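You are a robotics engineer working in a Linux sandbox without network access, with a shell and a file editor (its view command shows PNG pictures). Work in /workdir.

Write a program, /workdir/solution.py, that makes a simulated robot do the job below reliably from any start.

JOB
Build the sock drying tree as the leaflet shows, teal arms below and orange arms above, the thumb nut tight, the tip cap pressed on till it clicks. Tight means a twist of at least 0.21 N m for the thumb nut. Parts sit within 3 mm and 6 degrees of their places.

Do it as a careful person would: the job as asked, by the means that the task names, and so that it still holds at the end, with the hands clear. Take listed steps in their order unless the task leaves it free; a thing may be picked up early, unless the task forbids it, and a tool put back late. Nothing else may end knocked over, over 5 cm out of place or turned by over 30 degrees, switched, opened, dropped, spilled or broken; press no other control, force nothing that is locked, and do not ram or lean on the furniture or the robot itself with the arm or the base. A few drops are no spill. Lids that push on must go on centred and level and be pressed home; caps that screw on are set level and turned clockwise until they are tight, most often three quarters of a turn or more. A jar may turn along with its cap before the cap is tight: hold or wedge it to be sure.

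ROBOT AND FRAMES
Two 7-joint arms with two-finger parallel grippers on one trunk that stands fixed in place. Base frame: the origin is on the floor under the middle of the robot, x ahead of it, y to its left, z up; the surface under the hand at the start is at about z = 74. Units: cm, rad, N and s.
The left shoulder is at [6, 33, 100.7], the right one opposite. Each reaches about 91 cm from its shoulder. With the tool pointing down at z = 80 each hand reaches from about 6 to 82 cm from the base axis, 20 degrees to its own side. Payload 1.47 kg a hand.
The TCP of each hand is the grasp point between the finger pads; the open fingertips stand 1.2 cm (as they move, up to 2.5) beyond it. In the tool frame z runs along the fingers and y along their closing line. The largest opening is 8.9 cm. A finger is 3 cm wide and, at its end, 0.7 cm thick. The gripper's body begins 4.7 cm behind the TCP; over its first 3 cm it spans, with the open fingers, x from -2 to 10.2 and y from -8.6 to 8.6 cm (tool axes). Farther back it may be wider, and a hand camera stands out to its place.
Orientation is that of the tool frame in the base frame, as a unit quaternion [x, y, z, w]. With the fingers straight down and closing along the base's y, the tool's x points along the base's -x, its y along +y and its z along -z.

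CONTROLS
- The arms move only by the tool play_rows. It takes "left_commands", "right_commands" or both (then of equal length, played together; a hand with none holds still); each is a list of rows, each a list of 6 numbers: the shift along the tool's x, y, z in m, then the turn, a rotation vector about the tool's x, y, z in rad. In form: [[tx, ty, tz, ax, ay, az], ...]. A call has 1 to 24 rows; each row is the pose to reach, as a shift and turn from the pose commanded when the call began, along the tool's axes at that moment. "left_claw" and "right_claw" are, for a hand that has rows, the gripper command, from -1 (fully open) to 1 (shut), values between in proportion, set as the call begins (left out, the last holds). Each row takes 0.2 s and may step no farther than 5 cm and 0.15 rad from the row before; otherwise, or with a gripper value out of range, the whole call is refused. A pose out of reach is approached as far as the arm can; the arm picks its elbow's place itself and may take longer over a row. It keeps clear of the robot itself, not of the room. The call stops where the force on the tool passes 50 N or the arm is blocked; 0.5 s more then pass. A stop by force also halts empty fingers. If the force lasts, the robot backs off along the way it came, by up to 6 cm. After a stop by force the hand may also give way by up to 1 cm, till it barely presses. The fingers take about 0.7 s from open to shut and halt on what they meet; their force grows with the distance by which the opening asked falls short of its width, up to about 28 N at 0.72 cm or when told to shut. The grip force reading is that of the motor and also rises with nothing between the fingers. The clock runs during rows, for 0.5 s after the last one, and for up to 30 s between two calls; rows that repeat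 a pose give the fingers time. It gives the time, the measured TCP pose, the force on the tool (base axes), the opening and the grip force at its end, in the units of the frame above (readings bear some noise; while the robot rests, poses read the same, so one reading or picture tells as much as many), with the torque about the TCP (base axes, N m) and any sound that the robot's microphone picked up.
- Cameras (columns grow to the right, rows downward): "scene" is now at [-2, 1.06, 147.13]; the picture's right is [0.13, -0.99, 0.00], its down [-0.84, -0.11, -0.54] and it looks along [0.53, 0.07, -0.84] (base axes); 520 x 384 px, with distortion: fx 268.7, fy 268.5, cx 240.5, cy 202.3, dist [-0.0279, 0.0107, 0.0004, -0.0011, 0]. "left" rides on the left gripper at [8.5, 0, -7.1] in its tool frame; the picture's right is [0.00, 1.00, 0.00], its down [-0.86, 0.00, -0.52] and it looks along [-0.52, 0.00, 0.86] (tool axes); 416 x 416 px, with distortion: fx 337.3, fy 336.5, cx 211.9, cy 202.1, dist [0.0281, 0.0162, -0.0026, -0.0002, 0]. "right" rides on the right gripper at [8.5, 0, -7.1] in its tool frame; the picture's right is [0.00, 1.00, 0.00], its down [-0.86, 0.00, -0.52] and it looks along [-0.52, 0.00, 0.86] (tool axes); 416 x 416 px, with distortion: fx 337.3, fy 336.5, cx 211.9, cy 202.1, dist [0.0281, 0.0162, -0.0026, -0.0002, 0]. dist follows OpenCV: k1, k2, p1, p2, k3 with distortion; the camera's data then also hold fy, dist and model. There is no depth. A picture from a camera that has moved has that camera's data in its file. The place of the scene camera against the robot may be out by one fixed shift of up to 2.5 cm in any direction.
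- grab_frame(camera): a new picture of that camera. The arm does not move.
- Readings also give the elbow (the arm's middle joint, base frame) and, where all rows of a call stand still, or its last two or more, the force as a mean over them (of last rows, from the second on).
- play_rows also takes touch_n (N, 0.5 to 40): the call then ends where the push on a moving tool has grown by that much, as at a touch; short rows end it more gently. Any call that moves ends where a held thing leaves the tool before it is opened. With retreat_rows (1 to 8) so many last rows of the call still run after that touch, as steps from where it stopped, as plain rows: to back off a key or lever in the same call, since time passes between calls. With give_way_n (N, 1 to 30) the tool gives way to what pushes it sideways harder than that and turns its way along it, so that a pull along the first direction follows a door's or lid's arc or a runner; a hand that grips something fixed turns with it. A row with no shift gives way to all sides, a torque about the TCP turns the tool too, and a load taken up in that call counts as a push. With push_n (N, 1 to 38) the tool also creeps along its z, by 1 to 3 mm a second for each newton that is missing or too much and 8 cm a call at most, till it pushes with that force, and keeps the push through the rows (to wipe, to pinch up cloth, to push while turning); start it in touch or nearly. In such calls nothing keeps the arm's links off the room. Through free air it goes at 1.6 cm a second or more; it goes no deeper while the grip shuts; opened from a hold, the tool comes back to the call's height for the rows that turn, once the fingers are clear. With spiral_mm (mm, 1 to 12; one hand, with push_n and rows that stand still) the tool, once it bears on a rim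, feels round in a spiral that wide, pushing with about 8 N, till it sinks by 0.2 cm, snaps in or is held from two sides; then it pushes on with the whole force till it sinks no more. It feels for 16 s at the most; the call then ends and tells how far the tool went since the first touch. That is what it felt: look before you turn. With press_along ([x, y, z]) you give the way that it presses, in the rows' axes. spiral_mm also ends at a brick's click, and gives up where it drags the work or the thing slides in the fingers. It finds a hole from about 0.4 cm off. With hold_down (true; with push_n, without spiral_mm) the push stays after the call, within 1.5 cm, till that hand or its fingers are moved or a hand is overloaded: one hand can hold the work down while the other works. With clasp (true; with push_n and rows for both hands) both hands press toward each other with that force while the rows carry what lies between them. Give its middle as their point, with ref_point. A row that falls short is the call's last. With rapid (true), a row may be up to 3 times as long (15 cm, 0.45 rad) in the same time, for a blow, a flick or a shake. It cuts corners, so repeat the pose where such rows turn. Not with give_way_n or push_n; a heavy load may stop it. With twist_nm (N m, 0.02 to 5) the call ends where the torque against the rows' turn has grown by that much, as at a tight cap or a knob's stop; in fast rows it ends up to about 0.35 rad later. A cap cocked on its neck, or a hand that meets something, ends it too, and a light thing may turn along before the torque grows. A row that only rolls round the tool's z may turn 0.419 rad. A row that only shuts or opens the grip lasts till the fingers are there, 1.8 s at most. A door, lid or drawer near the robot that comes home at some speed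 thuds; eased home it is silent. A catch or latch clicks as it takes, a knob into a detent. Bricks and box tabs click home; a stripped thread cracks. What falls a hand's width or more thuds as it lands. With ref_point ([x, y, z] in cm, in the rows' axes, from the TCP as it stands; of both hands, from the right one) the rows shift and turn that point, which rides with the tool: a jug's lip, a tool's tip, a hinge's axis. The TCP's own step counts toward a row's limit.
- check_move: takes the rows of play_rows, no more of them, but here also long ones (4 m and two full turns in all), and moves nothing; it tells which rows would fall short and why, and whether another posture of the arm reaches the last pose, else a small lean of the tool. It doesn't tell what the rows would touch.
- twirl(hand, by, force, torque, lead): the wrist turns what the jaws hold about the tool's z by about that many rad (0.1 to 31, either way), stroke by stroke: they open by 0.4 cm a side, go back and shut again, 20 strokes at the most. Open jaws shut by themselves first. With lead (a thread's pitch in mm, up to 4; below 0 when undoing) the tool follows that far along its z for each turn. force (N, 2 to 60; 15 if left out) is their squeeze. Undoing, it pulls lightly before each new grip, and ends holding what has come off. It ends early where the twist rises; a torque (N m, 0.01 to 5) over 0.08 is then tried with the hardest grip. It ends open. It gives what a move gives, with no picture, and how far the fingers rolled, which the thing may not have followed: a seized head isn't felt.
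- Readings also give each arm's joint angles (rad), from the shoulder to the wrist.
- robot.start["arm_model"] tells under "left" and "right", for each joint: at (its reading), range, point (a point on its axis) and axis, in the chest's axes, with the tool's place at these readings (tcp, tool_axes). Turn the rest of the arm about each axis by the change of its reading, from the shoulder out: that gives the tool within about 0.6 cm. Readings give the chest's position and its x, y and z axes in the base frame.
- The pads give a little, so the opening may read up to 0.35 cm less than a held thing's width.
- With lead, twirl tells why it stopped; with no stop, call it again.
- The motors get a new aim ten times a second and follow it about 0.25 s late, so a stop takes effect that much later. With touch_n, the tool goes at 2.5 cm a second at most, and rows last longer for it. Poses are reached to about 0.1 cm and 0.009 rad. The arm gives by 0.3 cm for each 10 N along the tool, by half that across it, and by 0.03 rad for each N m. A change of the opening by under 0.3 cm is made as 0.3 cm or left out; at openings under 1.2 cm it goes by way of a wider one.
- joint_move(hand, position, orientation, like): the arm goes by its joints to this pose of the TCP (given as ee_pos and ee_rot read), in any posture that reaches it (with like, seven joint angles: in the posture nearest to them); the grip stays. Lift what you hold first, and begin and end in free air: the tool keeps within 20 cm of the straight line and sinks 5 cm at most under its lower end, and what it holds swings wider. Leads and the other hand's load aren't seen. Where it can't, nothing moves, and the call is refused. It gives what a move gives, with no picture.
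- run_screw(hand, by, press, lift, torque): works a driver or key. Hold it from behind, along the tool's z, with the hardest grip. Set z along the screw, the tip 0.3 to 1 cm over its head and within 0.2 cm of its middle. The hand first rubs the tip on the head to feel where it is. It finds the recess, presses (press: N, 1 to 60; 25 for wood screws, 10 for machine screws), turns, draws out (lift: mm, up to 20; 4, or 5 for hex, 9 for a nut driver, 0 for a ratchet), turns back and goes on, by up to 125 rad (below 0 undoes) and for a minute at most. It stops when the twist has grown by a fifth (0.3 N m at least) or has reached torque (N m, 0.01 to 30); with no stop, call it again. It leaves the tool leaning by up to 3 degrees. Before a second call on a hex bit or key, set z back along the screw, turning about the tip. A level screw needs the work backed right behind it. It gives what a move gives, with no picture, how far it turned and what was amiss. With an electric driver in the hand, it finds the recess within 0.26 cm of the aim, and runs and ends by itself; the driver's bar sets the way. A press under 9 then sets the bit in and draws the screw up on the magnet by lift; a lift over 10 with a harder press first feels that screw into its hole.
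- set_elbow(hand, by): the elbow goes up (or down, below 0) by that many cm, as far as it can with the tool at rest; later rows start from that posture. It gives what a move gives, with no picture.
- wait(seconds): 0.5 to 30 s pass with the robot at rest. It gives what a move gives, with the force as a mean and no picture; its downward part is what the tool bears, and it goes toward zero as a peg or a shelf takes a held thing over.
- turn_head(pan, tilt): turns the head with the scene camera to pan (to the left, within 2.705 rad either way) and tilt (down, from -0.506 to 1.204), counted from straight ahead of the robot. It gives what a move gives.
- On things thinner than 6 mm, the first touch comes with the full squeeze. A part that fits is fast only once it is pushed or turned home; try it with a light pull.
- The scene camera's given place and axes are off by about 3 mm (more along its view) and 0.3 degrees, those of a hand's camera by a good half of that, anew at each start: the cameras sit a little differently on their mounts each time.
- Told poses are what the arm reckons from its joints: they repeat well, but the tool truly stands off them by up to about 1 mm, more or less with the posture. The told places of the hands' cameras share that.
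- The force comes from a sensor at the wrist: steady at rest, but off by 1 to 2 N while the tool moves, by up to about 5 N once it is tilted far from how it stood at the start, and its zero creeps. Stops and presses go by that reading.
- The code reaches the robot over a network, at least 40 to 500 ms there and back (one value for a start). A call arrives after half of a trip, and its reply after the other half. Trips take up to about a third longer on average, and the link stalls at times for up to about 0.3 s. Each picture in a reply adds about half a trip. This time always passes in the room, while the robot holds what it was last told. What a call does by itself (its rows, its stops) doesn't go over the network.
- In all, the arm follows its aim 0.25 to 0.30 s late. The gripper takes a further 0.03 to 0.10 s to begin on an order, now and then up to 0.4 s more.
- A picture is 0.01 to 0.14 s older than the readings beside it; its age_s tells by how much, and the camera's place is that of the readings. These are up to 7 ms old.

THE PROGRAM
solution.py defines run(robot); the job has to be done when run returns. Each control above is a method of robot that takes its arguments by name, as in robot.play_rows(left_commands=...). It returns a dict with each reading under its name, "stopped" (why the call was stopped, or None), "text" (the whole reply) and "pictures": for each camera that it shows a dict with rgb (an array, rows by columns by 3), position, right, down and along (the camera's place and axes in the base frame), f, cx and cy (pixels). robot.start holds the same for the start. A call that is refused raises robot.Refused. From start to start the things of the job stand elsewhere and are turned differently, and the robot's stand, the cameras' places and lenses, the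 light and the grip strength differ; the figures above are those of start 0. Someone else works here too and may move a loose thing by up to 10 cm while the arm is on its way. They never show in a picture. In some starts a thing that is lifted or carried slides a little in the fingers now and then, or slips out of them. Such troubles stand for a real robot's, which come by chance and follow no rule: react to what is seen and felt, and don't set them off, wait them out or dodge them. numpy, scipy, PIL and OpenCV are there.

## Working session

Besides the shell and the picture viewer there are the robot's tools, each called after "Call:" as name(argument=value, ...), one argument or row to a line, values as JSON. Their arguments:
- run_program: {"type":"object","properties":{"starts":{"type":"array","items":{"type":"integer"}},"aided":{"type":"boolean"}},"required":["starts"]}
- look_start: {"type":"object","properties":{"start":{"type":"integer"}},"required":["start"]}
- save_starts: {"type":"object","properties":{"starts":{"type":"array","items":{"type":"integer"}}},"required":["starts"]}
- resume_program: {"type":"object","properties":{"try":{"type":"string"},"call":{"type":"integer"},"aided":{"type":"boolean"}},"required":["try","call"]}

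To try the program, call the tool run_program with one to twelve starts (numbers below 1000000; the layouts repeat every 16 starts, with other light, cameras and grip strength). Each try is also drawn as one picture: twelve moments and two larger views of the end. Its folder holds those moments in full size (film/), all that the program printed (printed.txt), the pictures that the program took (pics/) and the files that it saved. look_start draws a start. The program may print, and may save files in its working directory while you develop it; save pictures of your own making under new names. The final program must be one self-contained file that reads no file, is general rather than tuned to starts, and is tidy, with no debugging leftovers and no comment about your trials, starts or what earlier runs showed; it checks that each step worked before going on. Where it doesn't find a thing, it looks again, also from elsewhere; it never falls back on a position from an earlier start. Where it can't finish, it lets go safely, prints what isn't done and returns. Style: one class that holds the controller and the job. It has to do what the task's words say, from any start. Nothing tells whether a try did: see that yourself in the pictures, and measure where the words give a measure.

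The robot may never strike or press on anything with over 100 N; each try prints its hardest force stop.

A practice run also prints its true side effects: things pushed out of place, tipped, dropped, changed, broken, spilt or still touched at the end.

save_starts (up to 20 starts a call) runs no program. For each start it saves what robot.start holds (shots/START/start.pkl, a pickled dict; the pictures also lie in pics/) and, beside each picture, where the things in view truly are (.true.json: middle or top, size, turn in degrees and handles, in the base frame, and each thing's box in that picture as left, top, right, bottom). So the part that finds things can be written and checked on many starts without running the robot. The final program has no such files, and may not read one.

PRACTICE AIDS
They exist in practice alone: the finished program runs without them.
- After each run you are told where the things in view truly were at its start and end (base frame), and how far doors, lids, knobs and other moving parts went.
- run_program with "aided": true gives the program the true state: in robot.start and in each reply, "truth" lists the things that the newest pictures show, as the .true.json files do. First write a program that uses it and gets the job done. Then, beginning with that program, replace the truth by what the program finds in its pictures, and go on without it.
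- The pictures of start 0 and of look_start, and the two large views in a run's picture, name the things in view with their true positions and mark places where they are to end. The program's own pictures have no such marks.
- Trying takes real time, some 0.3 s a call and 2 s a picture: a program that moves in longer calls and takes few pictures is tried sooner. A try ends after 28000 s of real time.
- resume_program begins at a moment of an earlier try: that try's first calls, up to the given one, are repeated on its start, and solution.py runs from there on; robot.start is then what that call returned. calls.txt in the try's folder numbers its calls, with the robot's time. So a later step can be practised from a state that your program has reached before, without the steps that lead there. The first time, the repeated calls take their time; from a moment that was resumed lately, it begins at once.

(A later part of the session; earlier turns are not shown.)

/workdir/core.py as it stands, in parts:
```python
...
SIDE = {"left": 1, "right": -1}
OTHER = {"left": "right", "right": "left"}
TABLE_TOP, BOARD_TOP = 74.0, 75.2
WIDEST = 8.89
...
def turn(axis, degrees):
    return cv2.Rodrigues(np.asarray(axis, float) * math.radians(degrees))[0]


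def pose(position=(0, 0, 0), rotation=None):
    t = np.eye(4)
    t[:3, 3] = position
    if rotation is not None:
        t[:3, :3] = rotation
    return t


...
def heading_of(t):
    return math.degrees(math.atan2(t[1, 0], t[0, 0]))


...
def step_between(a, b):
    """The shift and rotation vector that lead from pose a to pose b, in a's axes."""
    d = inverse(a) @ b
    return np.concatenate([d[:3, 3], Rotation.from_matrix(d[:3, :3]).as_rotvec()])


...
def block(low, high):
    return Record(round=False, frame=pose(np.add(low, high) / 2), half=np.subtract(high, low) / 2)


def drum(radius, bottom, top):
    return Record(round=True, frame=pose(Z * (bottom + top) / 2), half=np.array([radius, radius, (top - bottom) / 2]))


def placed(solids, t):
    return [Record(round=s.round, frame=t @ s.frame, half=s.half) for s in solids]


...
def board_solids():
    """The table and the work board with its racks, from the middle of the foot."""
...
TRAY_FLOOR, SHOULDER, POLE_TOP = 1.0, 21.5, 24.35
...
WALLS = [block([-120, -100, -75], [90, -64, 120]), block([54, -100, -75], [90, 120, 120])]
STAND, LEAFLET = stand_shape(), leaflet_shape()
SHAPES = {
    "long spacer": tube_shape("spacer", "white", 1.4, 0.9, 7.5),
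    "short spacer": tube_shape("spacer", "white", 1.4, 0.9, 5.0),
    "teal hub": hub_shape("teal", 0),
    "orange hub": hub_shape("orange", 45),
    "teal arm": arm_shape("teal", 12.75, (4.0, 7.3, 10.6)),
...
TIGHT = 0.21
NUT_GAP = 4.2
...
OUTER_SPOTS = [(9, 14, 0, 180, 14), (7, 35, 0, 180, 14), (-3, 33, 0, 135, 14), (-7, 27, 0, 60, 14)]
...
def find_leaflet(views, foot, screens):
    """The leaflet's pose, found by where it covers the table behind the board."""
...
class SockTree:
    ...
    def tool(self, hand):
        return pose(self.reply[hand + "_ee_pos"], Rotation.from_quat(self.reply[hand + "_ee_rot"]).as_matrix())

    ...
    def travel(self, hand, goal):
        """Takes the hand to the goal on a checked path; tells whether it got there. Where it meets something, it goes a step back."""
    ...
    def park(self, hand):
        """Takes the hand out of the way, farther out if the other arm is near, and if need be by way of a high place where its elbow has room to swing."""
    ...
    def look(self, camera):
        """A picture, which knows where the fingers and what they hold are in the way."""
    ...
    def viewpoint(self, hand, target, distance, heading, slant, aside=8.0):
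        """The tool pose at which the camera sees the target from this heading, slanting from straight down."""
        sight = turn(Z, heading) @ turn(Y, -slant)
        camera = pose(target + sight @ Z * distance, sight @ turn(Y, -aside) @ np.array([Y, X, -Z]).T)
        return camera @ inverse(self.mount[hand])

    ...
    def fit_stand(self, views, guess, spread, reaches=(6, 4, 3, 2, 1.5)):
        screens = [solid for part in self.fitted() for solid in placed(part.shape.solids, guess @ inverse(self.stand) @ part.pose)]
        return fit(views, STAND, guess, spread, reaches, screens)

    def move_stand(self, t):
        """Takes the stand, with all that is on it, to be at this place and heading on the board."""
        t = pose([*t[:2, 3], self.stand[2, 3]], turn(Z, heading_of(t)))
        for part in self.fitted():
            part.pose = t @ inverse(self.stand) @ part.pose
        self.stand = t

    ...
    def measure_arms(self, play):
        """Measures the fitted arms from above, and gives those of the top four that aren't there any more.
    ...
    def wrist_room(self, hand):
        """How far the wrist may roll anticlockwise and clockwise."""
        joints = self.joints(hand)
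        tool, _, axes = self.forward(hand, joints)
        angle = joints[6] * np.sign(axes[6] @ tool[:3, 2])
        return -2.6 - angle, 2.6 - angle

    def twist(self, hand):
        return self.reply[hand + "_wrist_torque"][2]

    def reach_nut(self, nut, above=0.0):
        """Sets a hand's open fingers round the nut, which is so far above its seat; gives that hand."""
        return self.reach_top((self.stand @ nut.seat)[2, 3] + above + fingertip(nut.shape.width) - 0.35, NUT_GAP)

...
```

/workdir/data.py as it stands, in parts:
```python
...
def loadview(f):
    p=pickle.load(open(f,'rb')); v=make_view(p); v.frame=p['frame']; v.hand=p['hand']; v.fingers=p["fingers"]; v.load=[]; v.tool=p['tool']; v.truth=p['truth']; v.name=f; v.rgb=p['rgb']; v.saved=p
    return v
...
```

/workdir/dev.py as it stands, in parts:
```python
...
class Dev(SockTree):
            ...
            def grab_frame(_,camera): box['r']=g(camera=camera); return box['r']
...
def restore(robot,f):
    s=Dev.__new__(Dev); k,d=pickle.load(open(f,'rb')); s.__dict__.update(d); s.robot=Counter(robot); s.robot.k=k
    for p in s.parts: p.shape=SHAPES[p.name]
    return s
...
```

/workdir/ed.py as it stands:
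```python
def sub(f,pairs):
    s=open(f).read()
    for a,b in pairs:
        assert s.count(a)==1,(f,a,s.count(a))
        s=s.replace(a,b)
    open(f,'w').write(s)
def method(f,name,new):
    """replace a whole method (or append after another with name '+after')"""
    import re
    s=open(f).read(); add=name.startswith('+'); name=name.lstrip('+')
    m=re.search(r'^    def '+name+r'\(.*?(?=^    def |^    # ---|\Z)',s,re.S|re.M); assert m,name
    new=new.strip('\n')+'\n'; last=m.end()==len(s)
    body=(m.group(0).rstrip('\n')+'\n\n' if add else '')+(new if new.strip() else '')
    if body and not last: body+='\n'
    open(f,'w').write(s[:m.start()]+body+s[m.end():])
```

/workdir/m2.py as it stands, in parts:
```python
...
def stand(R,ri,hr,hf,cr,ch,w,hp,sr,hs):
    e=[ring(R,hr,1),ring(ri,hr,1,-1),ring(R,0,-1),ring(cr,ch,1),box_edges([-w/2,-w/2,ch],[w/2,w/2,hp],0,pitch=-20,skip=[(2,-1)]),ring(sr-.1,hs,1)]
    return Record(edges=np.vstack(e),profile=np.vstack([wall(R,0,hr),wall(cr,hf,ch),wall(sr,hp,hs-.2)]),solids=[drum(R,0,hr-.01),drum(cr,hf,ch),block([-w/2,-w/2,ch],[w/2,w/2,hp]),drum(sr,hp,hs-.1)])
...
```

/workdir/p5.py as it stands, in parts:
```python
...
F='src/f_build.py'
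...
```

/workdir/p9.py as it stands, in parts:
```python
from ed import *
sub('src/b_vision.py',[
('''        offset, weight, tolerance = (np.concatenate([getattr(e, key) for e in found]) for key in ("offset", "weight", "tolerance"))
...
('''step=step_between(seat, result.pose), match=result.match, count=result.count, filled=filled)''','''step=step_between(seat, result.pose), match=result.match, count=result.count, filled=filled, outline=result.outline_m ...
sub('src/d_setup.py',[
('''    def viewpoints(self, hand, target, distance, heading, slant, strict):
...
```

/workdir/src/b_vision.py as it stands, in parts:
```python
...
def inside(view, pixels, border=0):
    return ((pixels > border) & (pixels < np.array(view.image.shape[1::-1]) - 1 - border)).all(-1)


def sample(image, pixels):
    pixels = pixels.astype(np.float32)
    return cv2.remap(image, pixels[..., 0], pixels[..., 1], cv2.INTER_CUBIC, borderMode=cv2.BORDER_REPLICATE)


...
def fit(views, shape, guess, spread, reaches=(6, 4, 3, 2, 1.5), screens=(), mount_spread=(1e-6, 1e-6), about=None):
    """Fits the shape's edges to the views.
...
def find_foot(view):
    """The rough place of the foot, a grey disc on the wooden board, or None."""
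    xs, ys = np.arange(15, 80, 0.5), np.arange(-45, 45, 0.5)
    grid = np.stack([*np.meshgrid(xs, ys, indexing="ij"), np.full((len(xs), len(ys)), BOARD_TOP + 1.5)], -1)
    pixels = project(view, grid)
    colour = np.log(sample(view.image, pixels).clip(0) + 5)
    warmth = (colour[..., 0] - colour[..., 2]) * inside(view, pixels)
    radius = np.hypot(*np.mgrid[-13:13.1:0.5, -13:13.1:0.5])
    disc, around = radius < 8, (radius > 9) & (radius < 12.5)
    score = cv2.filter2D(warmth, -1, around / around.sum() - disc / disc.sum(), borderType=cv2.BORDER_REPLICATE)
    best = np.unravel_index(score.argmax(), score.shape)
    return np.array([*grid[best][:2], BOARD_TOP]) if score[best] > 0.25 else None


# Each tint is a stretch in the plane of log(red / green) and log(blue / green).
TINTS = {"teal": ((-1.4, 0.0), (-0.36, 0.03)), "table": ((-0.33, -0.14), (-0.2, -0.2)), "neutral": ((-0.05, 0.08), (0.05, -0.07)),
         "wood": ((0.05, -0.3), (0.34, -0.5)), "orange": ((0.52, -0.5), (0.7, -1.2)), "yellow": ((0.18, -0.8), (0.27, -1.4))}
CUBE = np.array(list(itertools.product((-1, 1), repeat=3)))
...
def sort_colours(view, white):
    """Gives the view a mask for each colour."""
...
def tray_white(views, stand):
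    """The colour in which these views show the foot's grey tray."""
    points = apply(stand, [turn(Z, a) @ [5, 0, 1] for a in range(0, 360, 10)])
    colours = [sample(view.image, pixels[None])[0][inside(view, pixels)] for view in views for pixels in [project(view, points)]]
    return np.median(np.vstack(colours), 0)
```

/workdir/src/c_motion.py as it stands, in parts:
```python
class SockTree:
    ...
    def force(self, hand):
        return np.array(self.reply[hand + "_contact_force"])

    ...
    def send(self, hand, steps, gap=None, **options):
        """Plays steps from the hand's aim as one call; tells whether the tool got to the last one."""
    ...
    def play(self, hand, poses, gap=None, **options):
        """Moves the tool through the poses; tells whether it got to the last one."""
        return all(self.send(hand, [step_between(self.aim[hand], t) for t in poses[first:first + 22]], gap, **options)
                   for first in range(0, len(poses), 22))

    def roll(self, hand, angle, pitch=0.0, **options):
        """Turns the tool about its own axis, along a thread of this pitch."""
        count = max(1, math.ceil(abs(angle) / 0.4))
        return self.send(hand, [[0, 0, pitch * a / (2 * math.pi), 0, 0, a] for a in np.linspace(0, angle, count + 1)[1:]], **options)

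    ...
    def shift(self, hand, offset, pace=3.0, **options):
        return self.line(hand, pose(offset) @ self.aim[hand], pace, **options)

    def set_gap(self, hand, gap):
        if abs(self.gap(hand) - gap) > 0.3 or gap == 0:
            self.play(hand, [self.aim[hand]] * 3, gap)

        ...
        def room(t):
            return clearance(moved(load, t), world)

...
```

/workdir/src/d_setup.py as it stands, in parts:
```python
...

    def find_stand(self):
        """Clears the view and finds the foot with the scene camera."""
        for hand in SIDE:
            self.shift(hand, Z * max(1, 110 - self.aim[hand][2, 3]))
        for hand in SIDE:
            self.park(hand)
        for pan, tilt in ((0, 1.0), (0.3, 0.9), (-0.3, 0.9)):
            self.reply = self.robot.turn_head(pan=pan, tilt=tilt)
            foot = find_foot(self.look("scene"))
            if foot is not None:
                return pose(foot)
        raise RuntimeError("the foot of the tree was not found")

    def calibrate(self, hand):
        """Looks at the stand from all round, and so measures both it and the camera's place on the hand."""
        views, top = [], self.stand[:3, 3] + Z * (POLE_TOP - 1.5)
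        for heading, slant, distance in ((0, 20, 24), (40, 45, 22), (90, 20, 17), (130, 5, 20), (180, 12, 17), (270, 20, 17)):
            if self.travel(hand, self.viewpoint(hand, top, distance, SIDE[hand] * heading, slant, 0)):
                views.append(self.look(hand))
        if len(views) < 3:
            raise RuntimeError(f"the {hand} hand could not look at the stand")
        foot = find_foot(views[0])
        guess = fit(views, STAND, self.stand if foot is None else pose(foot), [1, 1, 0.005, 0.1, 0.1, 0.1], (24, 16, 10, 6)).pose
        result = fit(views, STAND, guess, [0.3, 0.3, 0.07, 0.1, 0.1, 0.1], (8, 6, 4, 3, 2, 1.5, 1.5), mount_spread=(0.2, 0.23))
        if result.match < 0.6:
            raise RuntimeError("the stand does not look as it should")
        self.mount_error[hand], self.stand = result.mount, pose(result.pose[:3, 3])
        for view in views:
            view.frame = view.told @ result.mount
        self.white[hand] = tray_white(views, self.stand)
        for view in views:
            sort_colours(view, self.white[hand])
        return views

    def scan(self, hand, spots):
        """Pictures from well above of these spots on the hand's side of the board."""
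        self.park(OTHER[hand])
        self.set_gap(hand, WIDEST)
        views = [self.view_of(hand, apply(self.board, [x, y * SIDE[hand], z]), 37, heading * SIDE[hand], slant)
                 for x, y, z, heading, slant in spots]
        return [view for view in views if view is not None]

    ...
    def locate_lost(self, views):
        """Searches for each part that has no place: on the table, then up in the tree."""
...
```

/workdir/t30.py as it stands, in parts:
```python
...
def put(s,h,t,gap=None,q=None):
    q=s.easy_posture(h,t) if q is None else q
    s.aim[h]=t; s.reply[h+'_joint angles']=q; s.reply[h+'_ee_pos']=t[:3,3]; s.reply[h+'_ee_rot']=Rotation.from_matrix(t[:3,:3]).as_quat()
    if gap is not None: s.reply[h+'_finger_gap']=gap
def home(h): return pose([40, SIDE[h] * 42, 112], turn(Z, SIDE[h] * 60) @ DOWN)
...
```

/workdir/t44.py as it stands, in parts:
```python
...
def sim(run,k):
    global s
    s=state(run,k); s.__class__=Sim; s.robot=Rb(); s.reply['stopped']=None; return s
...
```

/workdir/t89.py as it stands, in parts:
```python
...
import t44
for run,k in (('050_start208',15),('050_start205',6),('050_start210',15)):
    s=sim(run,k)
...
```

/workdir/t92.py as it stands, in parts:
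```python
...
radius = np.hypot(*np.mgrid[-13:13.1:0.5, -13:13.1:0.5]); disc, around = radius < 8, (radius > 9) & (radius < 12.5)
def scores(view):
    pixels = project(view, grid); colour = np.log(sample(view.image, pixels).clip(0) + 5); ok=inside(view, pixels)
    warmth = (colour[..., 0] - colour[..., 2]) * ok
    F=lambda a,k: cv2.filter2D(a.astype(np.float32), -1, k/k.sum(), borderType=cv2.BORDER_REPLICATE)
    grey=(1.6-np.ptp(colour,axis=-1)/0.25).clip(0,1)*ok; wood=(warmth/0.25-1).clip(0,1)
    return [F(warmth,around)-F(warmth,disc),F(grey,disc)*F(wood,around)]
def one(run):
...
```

```bash
cd /workdir && python3 - <<'E'
s=open('t92.py').read()
s=s.replace("def scores(view):\n","def scores(view):\n    return [x for c in ([0,0,0],[.1,0,-.1],[-.1,0,.1],[0,.08,0]) for x in scores1(Record(**{**view.__dict__,'image':view.image*np.exp(c).astype(np.float32)}))]\ndef scores1(view):\n")
s=s.replace("    return [F(warmth,around)-F(warmth,disc),F(grey,disc)*F(wood,around)]","""    out=[F((2-np.ptp(colour,axis=-1)/0.25).clip(0,1)*ok,disc)*F(wood,around)]
    white=np.median(view.image[view.image.min(-1)>=np.percentile(view.image.min(-1),96)],0)
    colour=colour-np.log(white+5); warmth = (colour[..., 0] - colour[..., 2]) * ok
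    grey=(1.6-np.ptp(colour,axis=-1)/0.25).clip(0,1)*ok; wood=(warmth/0.25-1).clip(0,1)
    return out+[F(grey,disc)*F(wood,around)]""")
open('t92.py','w').write(s)
E
python3 t92.py; cat > t93.py <<'E'
from t44 import *
import sys
run=sys.argv[1]; s=sim(run,16); print(s.board[:3,3],{h:step_between(np.eye(4),s.mount_error[h])*[1,1,1,57.3,57.3,57.3] for h in SIDE})
for f in sorted(glob.glob(f'runs/{run}/*t.pkl')):
    v=loadview(f); p=v.saved
    if not p['held'] or np.linalg.norm(v.tool[:2,3]-p['stand'][:2,3])>12: continue
    k=p['fitted']; 
    if k==0: continue
    s=sim(run,k); s.move_stand(p['stand']); v.load=placed(SHAPES[p['held'][0]].solids,v.tool@p['held'][1])
    r=s.fit_stand([v],s.stand,[0.3, 0.3, 0.03, 0.01, 0.01, 0.01], (9, 6, 4, 3, 2, 1.5))
    H=[t['centre'][:2] for t in v.truth if ('spacer' in t['name'] or 'hub' in t['name']) and 80<t['centre'][2]<96 and np.linalg.norm(t['centre'][:2]-s.stand[:2,3])<1]
    print(f[-13:-4],p['held'][0],'head',round(heading_of(v.tool)),'before',s.stand[:2,3],'fit',r.pose[:2,3],'true',np.mean(H,0) if H else None,round(r.match,2),r.count)
E
python3 t93.py 052_start216
```

```text
scene 123 0 true [0.35 0.84 0.94] false [0.36 0.41 0.43] ratio [0.39 0.46 0.73] err [1.73 2.63 2.91]
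scene 123 1 true [0.52 0.72 0.92] false [0.32 0.36 0.39] ratio [0.35 0.41 0.47] err [1.81 2.54 2.91]
scene 123 2 true [0.32 0.68 0.96] false [0.37 0.42 0.44] ratio [0.4  0.54 1.16] err [ 1.81  2.7  45.12]
scene 123 3 true [0.53 0.69 0.92] false [0.32 0.36 0.39] ratio [0.35 0.42 0.48] err [1.81 2.77 2.91]
scene 123 4 true [0.02 0.26 0.63] false [0.31 0.37 0.4 ] ratio [ 0.52  1.13 12.75] err [ 1.84 23.93 38.2 ]
scene 123 5 true [0.5  0.73 0.93] false [0.32 0.36 0.39] ratio [0.35 0.41 0.47] err [1.81 2.5  2.91]
scene 123 6 true [0.35 0.84 0.94] false [0.33 0.37 0.4 ] ratio [0.36 0.42 0.7 ] err [1.73 2.63 2.91]
scene 123 7 true [0.52 0.72 0.92] false [0.32 0.36 0.39] ratio [0.35 0.41 0.47] err [1.81 2.54 2.91]
hand 246 0 true [0.56 0.7  0.98] false [0.31 0.33 0.37] ratio [0.32 0.42 0.54] err [0.28 0.75 1.39]
hand 246 1 true [0.56 0.67 0.93] false [0.27 0.29 0.31] ratio [0.29 0.33 0.42] err [0.28 0.73 1.39]
hand 246 2 true [0.27 0.57 0.97] false [0.34 0.38 0.42] ratio [0.36 0.58 1.48] err [ 0.28  0.76 24.29]
hand 246 3 true [0.53 0.65 0.91] false [0.27 0.29 0.31] ratio [0.29 0.34 0.43] err [0.28 0.73 1.39]
hand 246 4 true [0.04 0.23 0.62] false [0.3  0.32 0.34] ratio [0.5  1.17 4.4 ] err [ 0.28 11.08 27.45]
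hand 246 5 true [0.6  0.69 0.94] false [0.27 0.29 0.31] ratio [0.29 0.33 0.42] err [0.28 0.73 1.39]
hand 246 6 true [0.56 0.7  0.98] false [0.28 0.31 0.33] ratio [0.29 0.39 0.54] err [0.28 0.75 1.39]
hand 246 7 true [0.56 0.67 0.93] false [0.27 0.29 0.31] ratio [0.29 0.33 0.42] err [0.28 0.73 1.39]
late 188 0 true [0.33 0.46 0.58] false [0.39 0.43 0.5 ] ratio [0.63 0.86 1.11] err [ 0.42  1.39 10.38]
late 188 1 true [0.33 0.45 0.54] false [0.32 0.37 0.46] ratio [0.54 0.79 1.1 ] err [ 0.42  1.45 10.16]
late 188 2 true [0.26 0.38 0.58] false [0.39 0.45 0.48] ratio [0.7  0.96 1.29] err [ 0.42  1.33 37.14]
late 188 3 true [0.33 0.44 0.54] false [0.32 0.37 0.47] ratio [0.54 0.79 1.11] err [ 0.42  1.45 10.16]
late 188 4 true [0.08 0.22 0.46] false [0.32 0.4  0.45] ratio [0.71 1.45 3.31] err [ 0.92 27.61 34.46]
late 188 5 true [0.04 0.45 0.55] false [0.32 0.37 0.46] ratio [0.55 0.78 4.88] err [ 0.42  1.48 12.7 ]
late 188 6 true [0.33 0.46 0.58] false [0.36 0.4  0.5 ] ratio [0.6  0.82 1.12] err [ 0.42  1.39 10.38]
late 188 7 true [0.33 0.45 0.54] false [0.32 0.37 0.46] ratio [0.54 0.8  1.1 ] err [ 0.42  1.45 10.16]
[39.55  3.3  75.25] {'left': array([-0.16,  0.06, -0.08,  0.03, -0.2 ,  0.04]), 'right': array([-0.07,  0.11,  0.05, -0.13,  0.05, -0.09])}
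/029_left teal hub head -30 before [39.8   3.44] fit [39.82  3.4 ] true [39.8  3.1] 0.89 292
041_right teal arm head 0 before [39.81  3.39] fit [39.64  3.23] true [39.8  3.2] 0.94 183
047_right teal arm head 90 before [39.64  3.23] fit [39.64  3.24] true [39.8  3.2] 0.88 189
/053_left teal arm head -90 before [39.66  3.23] fit [39.82  3.34] true [39.8   3.15] 0.89 229
/059_left teal arm head 0 before [39.82  3.34] fit [39.8   3.38] true [39.8  3.2] 0.91 218
066_right lock disc head 45 before [39.82  3.39] fit [39.59  3.23] true [39.8   3.15] 0.75 285
071_right short spacer head 90 before [39.6   3.23] fit [39.73  3.48] true [39.8   3.15] 0.71 52
076_right orange hub head 60 before [39.74  3.32] fit [39.58  3.26] true [39.8  3.2] 0.83 225
082_right orange arm head 45 before [39.61  3.23] fit [39.64  3.17] true [39.8  3.2] 0.82 68
089_right orange arm head 135 before [39.65  3.21] fit [39.66  3.29] true [39.8  3.2] 0.86 217
104_right orange arm head -45 before [39.67  3.29] fit [39.64  3.27] true [39.8  3.2] 0.76 89
/114_left orange arm head 45 before [39.6   3.31] fit [39.85  3.37] true [39.8   3.23] 0.77 214
/123_left lock disc head -90 before [39.79  3.41] fit [39.83  3.4 ] true [39.8   3.23] 0.79 108
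128_right thumb nut head 45 before [39.82  3.39] fit [39.56  3.25] true [39.8   3.23] 0.81 201
143_right tip cap head 42 before [39.37  3.56] fit [39.1  3.4] true [39.35  3.38] 0.8 138
```

```bash
cd /workdir; grep -l -E 'push_n.*twist|twist.*push_n' src_bak*/*.py e*.py; grep -h -A14 'def try_twist' src_bak3/*.py src_bak6/*.py | head -40; grep -h 'twists twists' runs/04*/log.txt runs/052*/log.txt | sed 's/.*twists=//; s/zero.*//' | awk 'NF>7' | head -12
```

```text
    def try_twist(self, hand):
        """Grips and turns little by little; gives the most twist that the nut bore."""
        zero, twists = self.twist(hand), [0.0]
        self.set_gap(hand, 0)
        while len(twists) < 10 and max(twists) < TIGHT + 0.06:
            self.roll(hand, 0.06)
            twists.append(self.twist(hand) - zero)
        self.note("twists", twists=twists, zero=zero)
        return max(twists)

    def press_home(self, hand, seat):
        """Presses the cap, which sits on the stud, with the shut fingertips until it clicks."""
        self.set_gap(hand, 0)
        self.trim(hand, self.hover(hand, seat[:3, 3] + Z * (SHAPES["tip cap"].height / 2 + fingertip(0) + 0.9)))
        self.shift(hand, -Z * 1.5, 0.15, touch_n=3)
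--
    def try_twist(self, hand):
        """Grips and turns little by little; gives the most twist that the nut bore."""
        zero, twists = self.twist(hand), [0.0]
        self.set_gap(hand, 0)
        while len(twists) < 10 and max(twists) < TIGHT + 0.06:
            self.roll(hand, 0.06)
            twists.append(self.twist(hand) - zero)
        self.note("twists", twists=twists, zero=zero)
        return max(twists)

    def press_home(self, cap):
        """Presses the cap, which sits on the stud, with shut fingertips until it clicks; tells whether it is still there."""
        hand = self.reach_top((self.stand @ cap.seat)[2, 3] + cap.shape.height / 2 + fingertip(0) + 0.9, 0)
        self.shift(hand, -Z * 1.5, 0.15, touch_n=3)
        for force in (12, 20, 28, 38, 38):
[0 0.24 0.17 0.15 0.08 0 0.24 0.27] 
[0 0.03 0.01 0.03 0.04 0.03 0.02 0.01 0.04 0.03] 
[0 0.02 0.03 0.01 0.03 0.01 0.03 0.01 0.01 0.03] 
[0 0.01 0.03 0.02 0.02 0.02 0.02 0.04 0.03 0.04] 
[0 0.02 0.01 0.03 0.01 0.02 0.02 0.03 0.03 0.02] 
[0 0.01 0.01 0.02 0.02 0.02 0.02 0.02 0.04 0.02] 
[0 0.03 0.03 0.02 0.02 0.02 0.04 0.03 0.02 0.03] 
[0 0.01 0.01 0.01 0.02 0.01 0.03 0.01 0.01 0.02] 
[0 0.19 0.19 0.21 0.23 0.24 0.23 0.26] 
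[0 0.19 0.22 0.22 0.2 0.21 0.23 0.26] 
[0 0.19 0.23 0.22 0.2 0.2 0.17 0.15 0.12 0.1 0.07 0.03 0 -0.06 0.12 0.22] 
```

```bash
cd /workdir && cat > p10.py <<'E'
from ed import *
s=open('src/b_vision.py').read()
a=s.index('    colour = np.log(sample(view.image, pixels).clip(0) + 5)'); b=s.index('\n\n# Each tint')
s=s[:a]+'''    paleness = view.image.min(-1)
    white = np.median(view.image[paleness >= np.percentile(paleness, 96)], 0)
    colour, shown = np.log((sample(view.image, pixels).clip(0) + 5) / (white + 5)), inside(view, pixels)
    grey = (1.6 - 4 * np.ptp(colour, axis=-1)).clip(0, 1) * shown
    wood = (4 * (colour[..., 0] - colour[..., 2]) - 1).clip(0, 1) * shown
    radius = np.hypot(*np.mgrid[-13:13.1:0.5, -13:13.1:0.5])
    disc, around = radius < 8, (radius > 9) & (radius < 12.5)
    score = cv2.filter2D(grey, -1, disc / disc.sum()) * cv2.filter2D(wood, -1, around / around.sum())
    best = np.unravel_index(score.argmax(), score.shape)
    return np.array([*grid[best][:2], BOARD_TOP]) if score[best] > 0.3 else None
'''+s[b:]
open('src/b_vision.py','w').write(s)
method('src/d_setup.py','find_stand','''
    def sightings(self):
        """Poses that the stand may have: the one known, then those at which the scene camera sees a foot as the head is turned."""
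        if self.stand is not None:
            yield self.stand
        for pan, tilt in ((0, 1.0), (0.3, 0.9), (-0.3, 0.9)):
            for hand in SIDE:
                self.park(hand)
            self.reply = self.robot.turn_head(pan=pan, tilt=tilt)
            foot = find_foot(self.look("scene"))
            if foot is not None:
                yield pose(foot)

    def circle_stand(self, hand):
        """Pictures of the stand from all round."""
        self.park(OTHER[hand])
        top = self.stand[:3, 3] + Z * (POLE_TOP - 1.5)
        sights = (0, 20, 24), (40, 45, 22), (90, 20, 17), (130, 5, 20), (180, 12, 17), (270, 20, 17)
        return [self.look(hand) for heading, slant, distance in sights
                if self.travel(hand, self.viewpoint(hand, top, distance, SIDE[hand] * heading, slant, 0))]
''')
method('src/d_setup.py','calibrate','''
    def calibrate(self, hand):
        """Finds the stand, and measures both it and the camera's place on the hand; gives the views taken for that."""
        for sighting in self.sightings():
            self.stand, self.ground = sighting, placed(board_solids(), sighting)
            views = self.circle_stand(hand)
            if len(views) >= 3:
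                guesses = [sighting, *(pose(foot) for foot in map(find_foot, views[:3]) if foot is not None)]
                rough = max((fit(views, STAND, t, [1, 1, 0.005, 0.1, 0.1, 0.1], (24, 16, 10, 6)) for t in guesses), key=lambda r: r.match)
                result = fit(views, STAND, rough.pose, [0.3, 0.3, 0.07, 0.1, 0.1, 0.1], (8, 6, 4, 3, 2, 1.5, 1.5), mount_spread=(0.2, 0.23))
                if result.match > 0.6:
                    break
        else:
            raise RuntimeError("the foot of the tree was not found")
        self.mount_error[hand], self.stand = result.mount, pose(result.pose[:3, 3])
        for view in views:
            view.frame = view.told @ result.mount
        self.white[hand] = tray_white(views, self.stand)
        for view in views:
            sort_colours(view, self.white[hand])
        return views
''')
E
grep -n 'self.room\|WALLS\|self.leaflet' src/*.py | cut -c1-150
```

```text
src/a_geom.py:277:WALLS = [block([-120, -100, -75], [90, -64, 120]), block([54, -100, -75], [90, 120, 120])]
src/c_motion.py:17:        self.room = [s for hand in SIDE for s in placed([drum(9, -40, 11)], self.chest @ pose(self.model[hand]["point"][0]))]
src/c_motion.py:18:        self.room += placed([drum(8, -40, 55)], self.chest @ pose(-X * 5))
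src/c_motion.py:19:        self.leaflet = []
src/c_motion.py:91:        solids = ([] if self.stand is None else placed(STAND.solids, self.stand)) + self.leaflet
src/c_motion.py:107:        return stack(self.ground + self.room + self.things(*without) + links + placed(hand_solids(self.gap(other)) + load, self.ai
src/d_setup.py:65:        self.room += placed(WALLS, self.stand)
src/d_setup.py:66:        self.leaflet = placed([block([0, -40, 0], [10, 40, 32])], self.stand @ pose([17, 0, -1.2], turn(Y, 30)))
src/d_setup.py:74:        self.leaflet = placed(LEAFLET.solids, find_leaflet(views, self.board[:3, 3], placed(STAND.solids, self.stand)))
src/e_job.py:101:        world, obstacles = stack(self.ground + self.room + self.things(part)), stack(self.ground[2:] + self.things(part))
src/e_job.py:184:        if not self.arm_clear(hand, self.drift(hand, straight(self.aim[hand], tool, 2.0)), stack(self.ground + self.room + self.thing
src/e_job.py:339:        taker, world = OTHER[giver], stack(self.ground + self.room + self.things())
```

```bash
cd /workdir && python3 - <<'E'
s=open('p10.py').read()
s=s.replace('''            self.stand, self.ground = sighting, placed(board_solids(), sighting)
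''','''            self.stand, self.room = sighting, self.trunk + placed(WALLS, sighting)
            self.leaflet = placed([block([0, -40, 0], [10, 40, 32])], sighting @ pose([17, 0, -1.2], turn(Y, 30)))
''')
s+='''
method('src/d_setup.py','survey',"""
    def survey(self):
        \\"\\"\\"Finds the stand, the leaflet and all parts.\\"\\"\\"
        for hand in SIDE:
            self.shift(hand, Z * max(1, 110 - self.aim[hand][2, 3]))
        views = []
        for hand in SIDE:
            views += self.calibrate(hand)
            self.board, self.ground = self.stand, placed(board_solids(), self.stand)
            views += self.scan(hand, OUTER_SPOTS)
        self.leaflet = placed(LEAFLET.solids, find_leaflet(views, self.board[:3, 3], placed(STAND.solids, self.stand)))
        self.locate_lost(views)
""")
sub('src/c_motion.py',[("self.room = [s for","self.trunk = [s for"),("self.room += placed([drum(8","self.trunk += placed([drum(8"),("        self.leaflet = []\\n","        self.room, self.leaflet = self.trunk, []\\n")])
'''
open('p10.py','w').write(s)
E
python3 p10.py && python3 mk.py && cat > t94.py <<'E'
from t44 import *
for foot in sorted({(44.8,3.2),(39.8,8.2),(49.8,8.2),(49.8,-1.8),(39.8,3.2),(39.8,-6.8),(51.5,-8),(38,10)}):
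  out=[]
  for generic in (0,1):
    s=sim('050_start208',1); s.note=lambda *a,**k:0
    for p in s.parts: p.pose=None; p.fitted=False
    s.stand=pose([*foot,75.2]); s.room=s.room[:3]+placed(WALLS,s.stand); s.leaflet=placed([block([0, -40, 0], [10, 40, 32])], s.stand @ pose([17, 0, -1.2], turn(Y, 30)))
    s.ground=[block([-80, -120, 60], [150, 120, BOARD_TOP + POLE_TOP + 0.5])] if generic else placed(board_solids(),s.stand)
    for h in SIDE: put(s,h,home(h),WIDEST)
    s.look=lambda h:1
    s.robot.joint_move=lambda hand,position,like,orientation:(put(s,hand,pose(position,Rotation.from_quat(orientation).as_matrix()),None,np.array(like)),s.reply)[1]
    out.append([len(s.circle_stand(h)) for h in SIDE])
  print(foot,out)
for f in glob.glob('runs/052*/000_scene.pkl'): print(find_foot(loadview(f)),end='')
E
python3 t94.py; cat > e9.py <<'E'
import traceback,sys,io
class Dev2(Dev):
    def st(s,tag):
        T=s.robot.grab_frame(camera='scene').get('truth') or []
        A=[t for t in T if 'teal clip' in t['name']]; H=[t for t in T if 'spacer' in t['name'] or 'hub' in t['name']]; N=[t for t in T if 'nut' in t['name']]; O=[t for t in T if 'orange clip' in t['name']]
        print('XX',tag,'arms',A and np.mean([(t['yaw']+45)%90-45 for t in A]).round(1),O and np.mean([t['yaw']%90-45 for t in O]).round(1),H and np.mean([t['centre'][:2] for t in H],0),'nut',N and N[0]['yaw'])
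    def note(s,*a,**k): pass
    def variant(s,hand,v):
        F=lambda: (s.force(hand)@s.aim[hand][:3,:3]).round(1)
        level=s.tool(hand)[2,3]
        def grip():
            s.set_gap(hand,0)
            if v in 'BQ': s.play(hand,[s.aim[hand]]*6,give_way_n=1)
            if v in 'PQ': s.shift(hand,-Z*0.22)
        def free():
            s.set_gap(hand,NUT_GAP); s.shift(hand,Z*(level-s.tool(hand)[2,3]))
        s.roll(hand,s.wrist_room(hand)[0]+2.6); grip(); s.send(hand,[[0,0,0,0,0,-0.06*k] for k in range(1,15)]); free()
        s.st(v+' before')
        s.roll(hand,s.wrist_room(hand)[0]+1); grip(); f1=F()
        s.send(hand,[[0,0,0,0,0,0.08*k] for k in range(1,22)],twist_nm=TIGHT); f2=F(); free()
        zero, twists = s.twist(hand), [0.0]; grip(); fz=[F()[2]]
        while len(twists) < 16 and max(twists) < TIGHT + 0.045:
            s.roll(hand, 0.025 if twists[-1] > TIGHT - 0.09 else 0.04)
            twists.append(s.twist(hand) - zero); fz.append(F()[2])
        print('  ',f1,f2,np.array(twists),np.array(fz)); free(); s.st(v+' after')
def run(robot):
    s=restore(robot,'/workdir/runs/052_start216/state_15.pk'); s.__class__=Dev2; s.SAVE=False
    s.park('right'); s.hands_by_nearness=lambda:['left','right']; s.measure_arms(0)
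    hand=s.reach_nut(s.parts[-2])
    for v in 'QPAQPAB': s.variant(hand,v)
E
python3 mk.py e9.py; sed -n 721,723p runs/052_start216/calls.txt
```

```text
2097 lines, longest 163
(38, 10) [[6, 6], [6, 6]]
(39.8, -6.8) [[6, 6], [6, 6]]
(39.8, 3.2) [[6, 6], [6, 6]]
(39.8, 8.2) [[6, 6], [6, 6]]
(44.8, 3.2) [[6, 6], [6, 6]]
(49.8, -1.8) [[6, 6], [6, 6]]
(49.8, 8.2) [[6, 5], [6, 5]]
(51.5, -8) [[4, 6], [4, 6]]
721 1555.0 s play_rows
722 1555.3 s grab_frame
723 1556.1 s check_move
```

```bash
cd /workdir && ls && wc -l src/*.py
```

```text
ba.py
conf.pk
core.py
crop.py
data.py
dev.py
e1.py
e2.py
e20.py
e21.py
e22.py
e23.py
e24.py
e25.py
e26.py
e3.py
e4.py
e5.py
e6.py
e7.py
e8.py
e9.py
ed.py
final_047.py
final_051.py
geo.py
lg.sh
lib0.py
m2.py
m3.py
meas.py
mk.py
mont.py
o1.txt
o2.txt
p1.py
p10.py
p2.py
p3.py
p4.py
p5.py
p6.py
p7.py
p8.py
p9.py
pairs.pk
pairs2.pk
pics
proto_base.py
runs
shots
small.pk
solution.py
src
src_bak1
src_bak10
src_bak11
src_bak12
src_bak2
src_bak3
src_bak4
src_bak5
src_bak6
src_bak7
src_bak8
src_bak9
start0
t1.py
t10.py
t11.py
t12.py
t13.py
t14.py
t15.py
t16.py
t17.py
t18.py
t19.py
t2.py
t20.py
t21.py
t22.py
t23.py
t24.py
t25.py
t26.py
t27.py
t28.py
t29.py
t3.py
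t30.py
t31.py
t32.py
t33.py
t34.py
t35.py
t36.py
t37.py
t38.py
t39.py
t4.py
t40.py
t41.py
t42.py
t43.py
t44.py
t45.py
t46.py
t47.py
t48.py
t49.py
t5.py
t50.py
t51.py
t52.py
t53.py
t54.py
t55.py
t56.py
t57.py
t58.py
t59.py
t6.py
t60.py
t61.py
t62.py
t63.py
t64.py
t65.py
t66.py
t67.py
t68.py
t69.py
t7.py
t70.py
t71.py
t72.py
t73.py
t74.py
t75.py
t76.py
t77.py
t78.py
t79.py
t8.py
t80.py
t81.py
t82.py
t83.py
t84.py
t85.py
t86.py
t87.py
t88.py
t89.py
t9.py
t90.py
t91.py
t92.py
t93.py
t94.py
v
vis.py
   421 src/a_geom.py
   397 src/b_vision.py
   347 src/c_motion.py
   158 src/d_setup.py
   406 src/e_job.py
   394 src/f_build.py
     9 src/z_run.py
  2132 total
```

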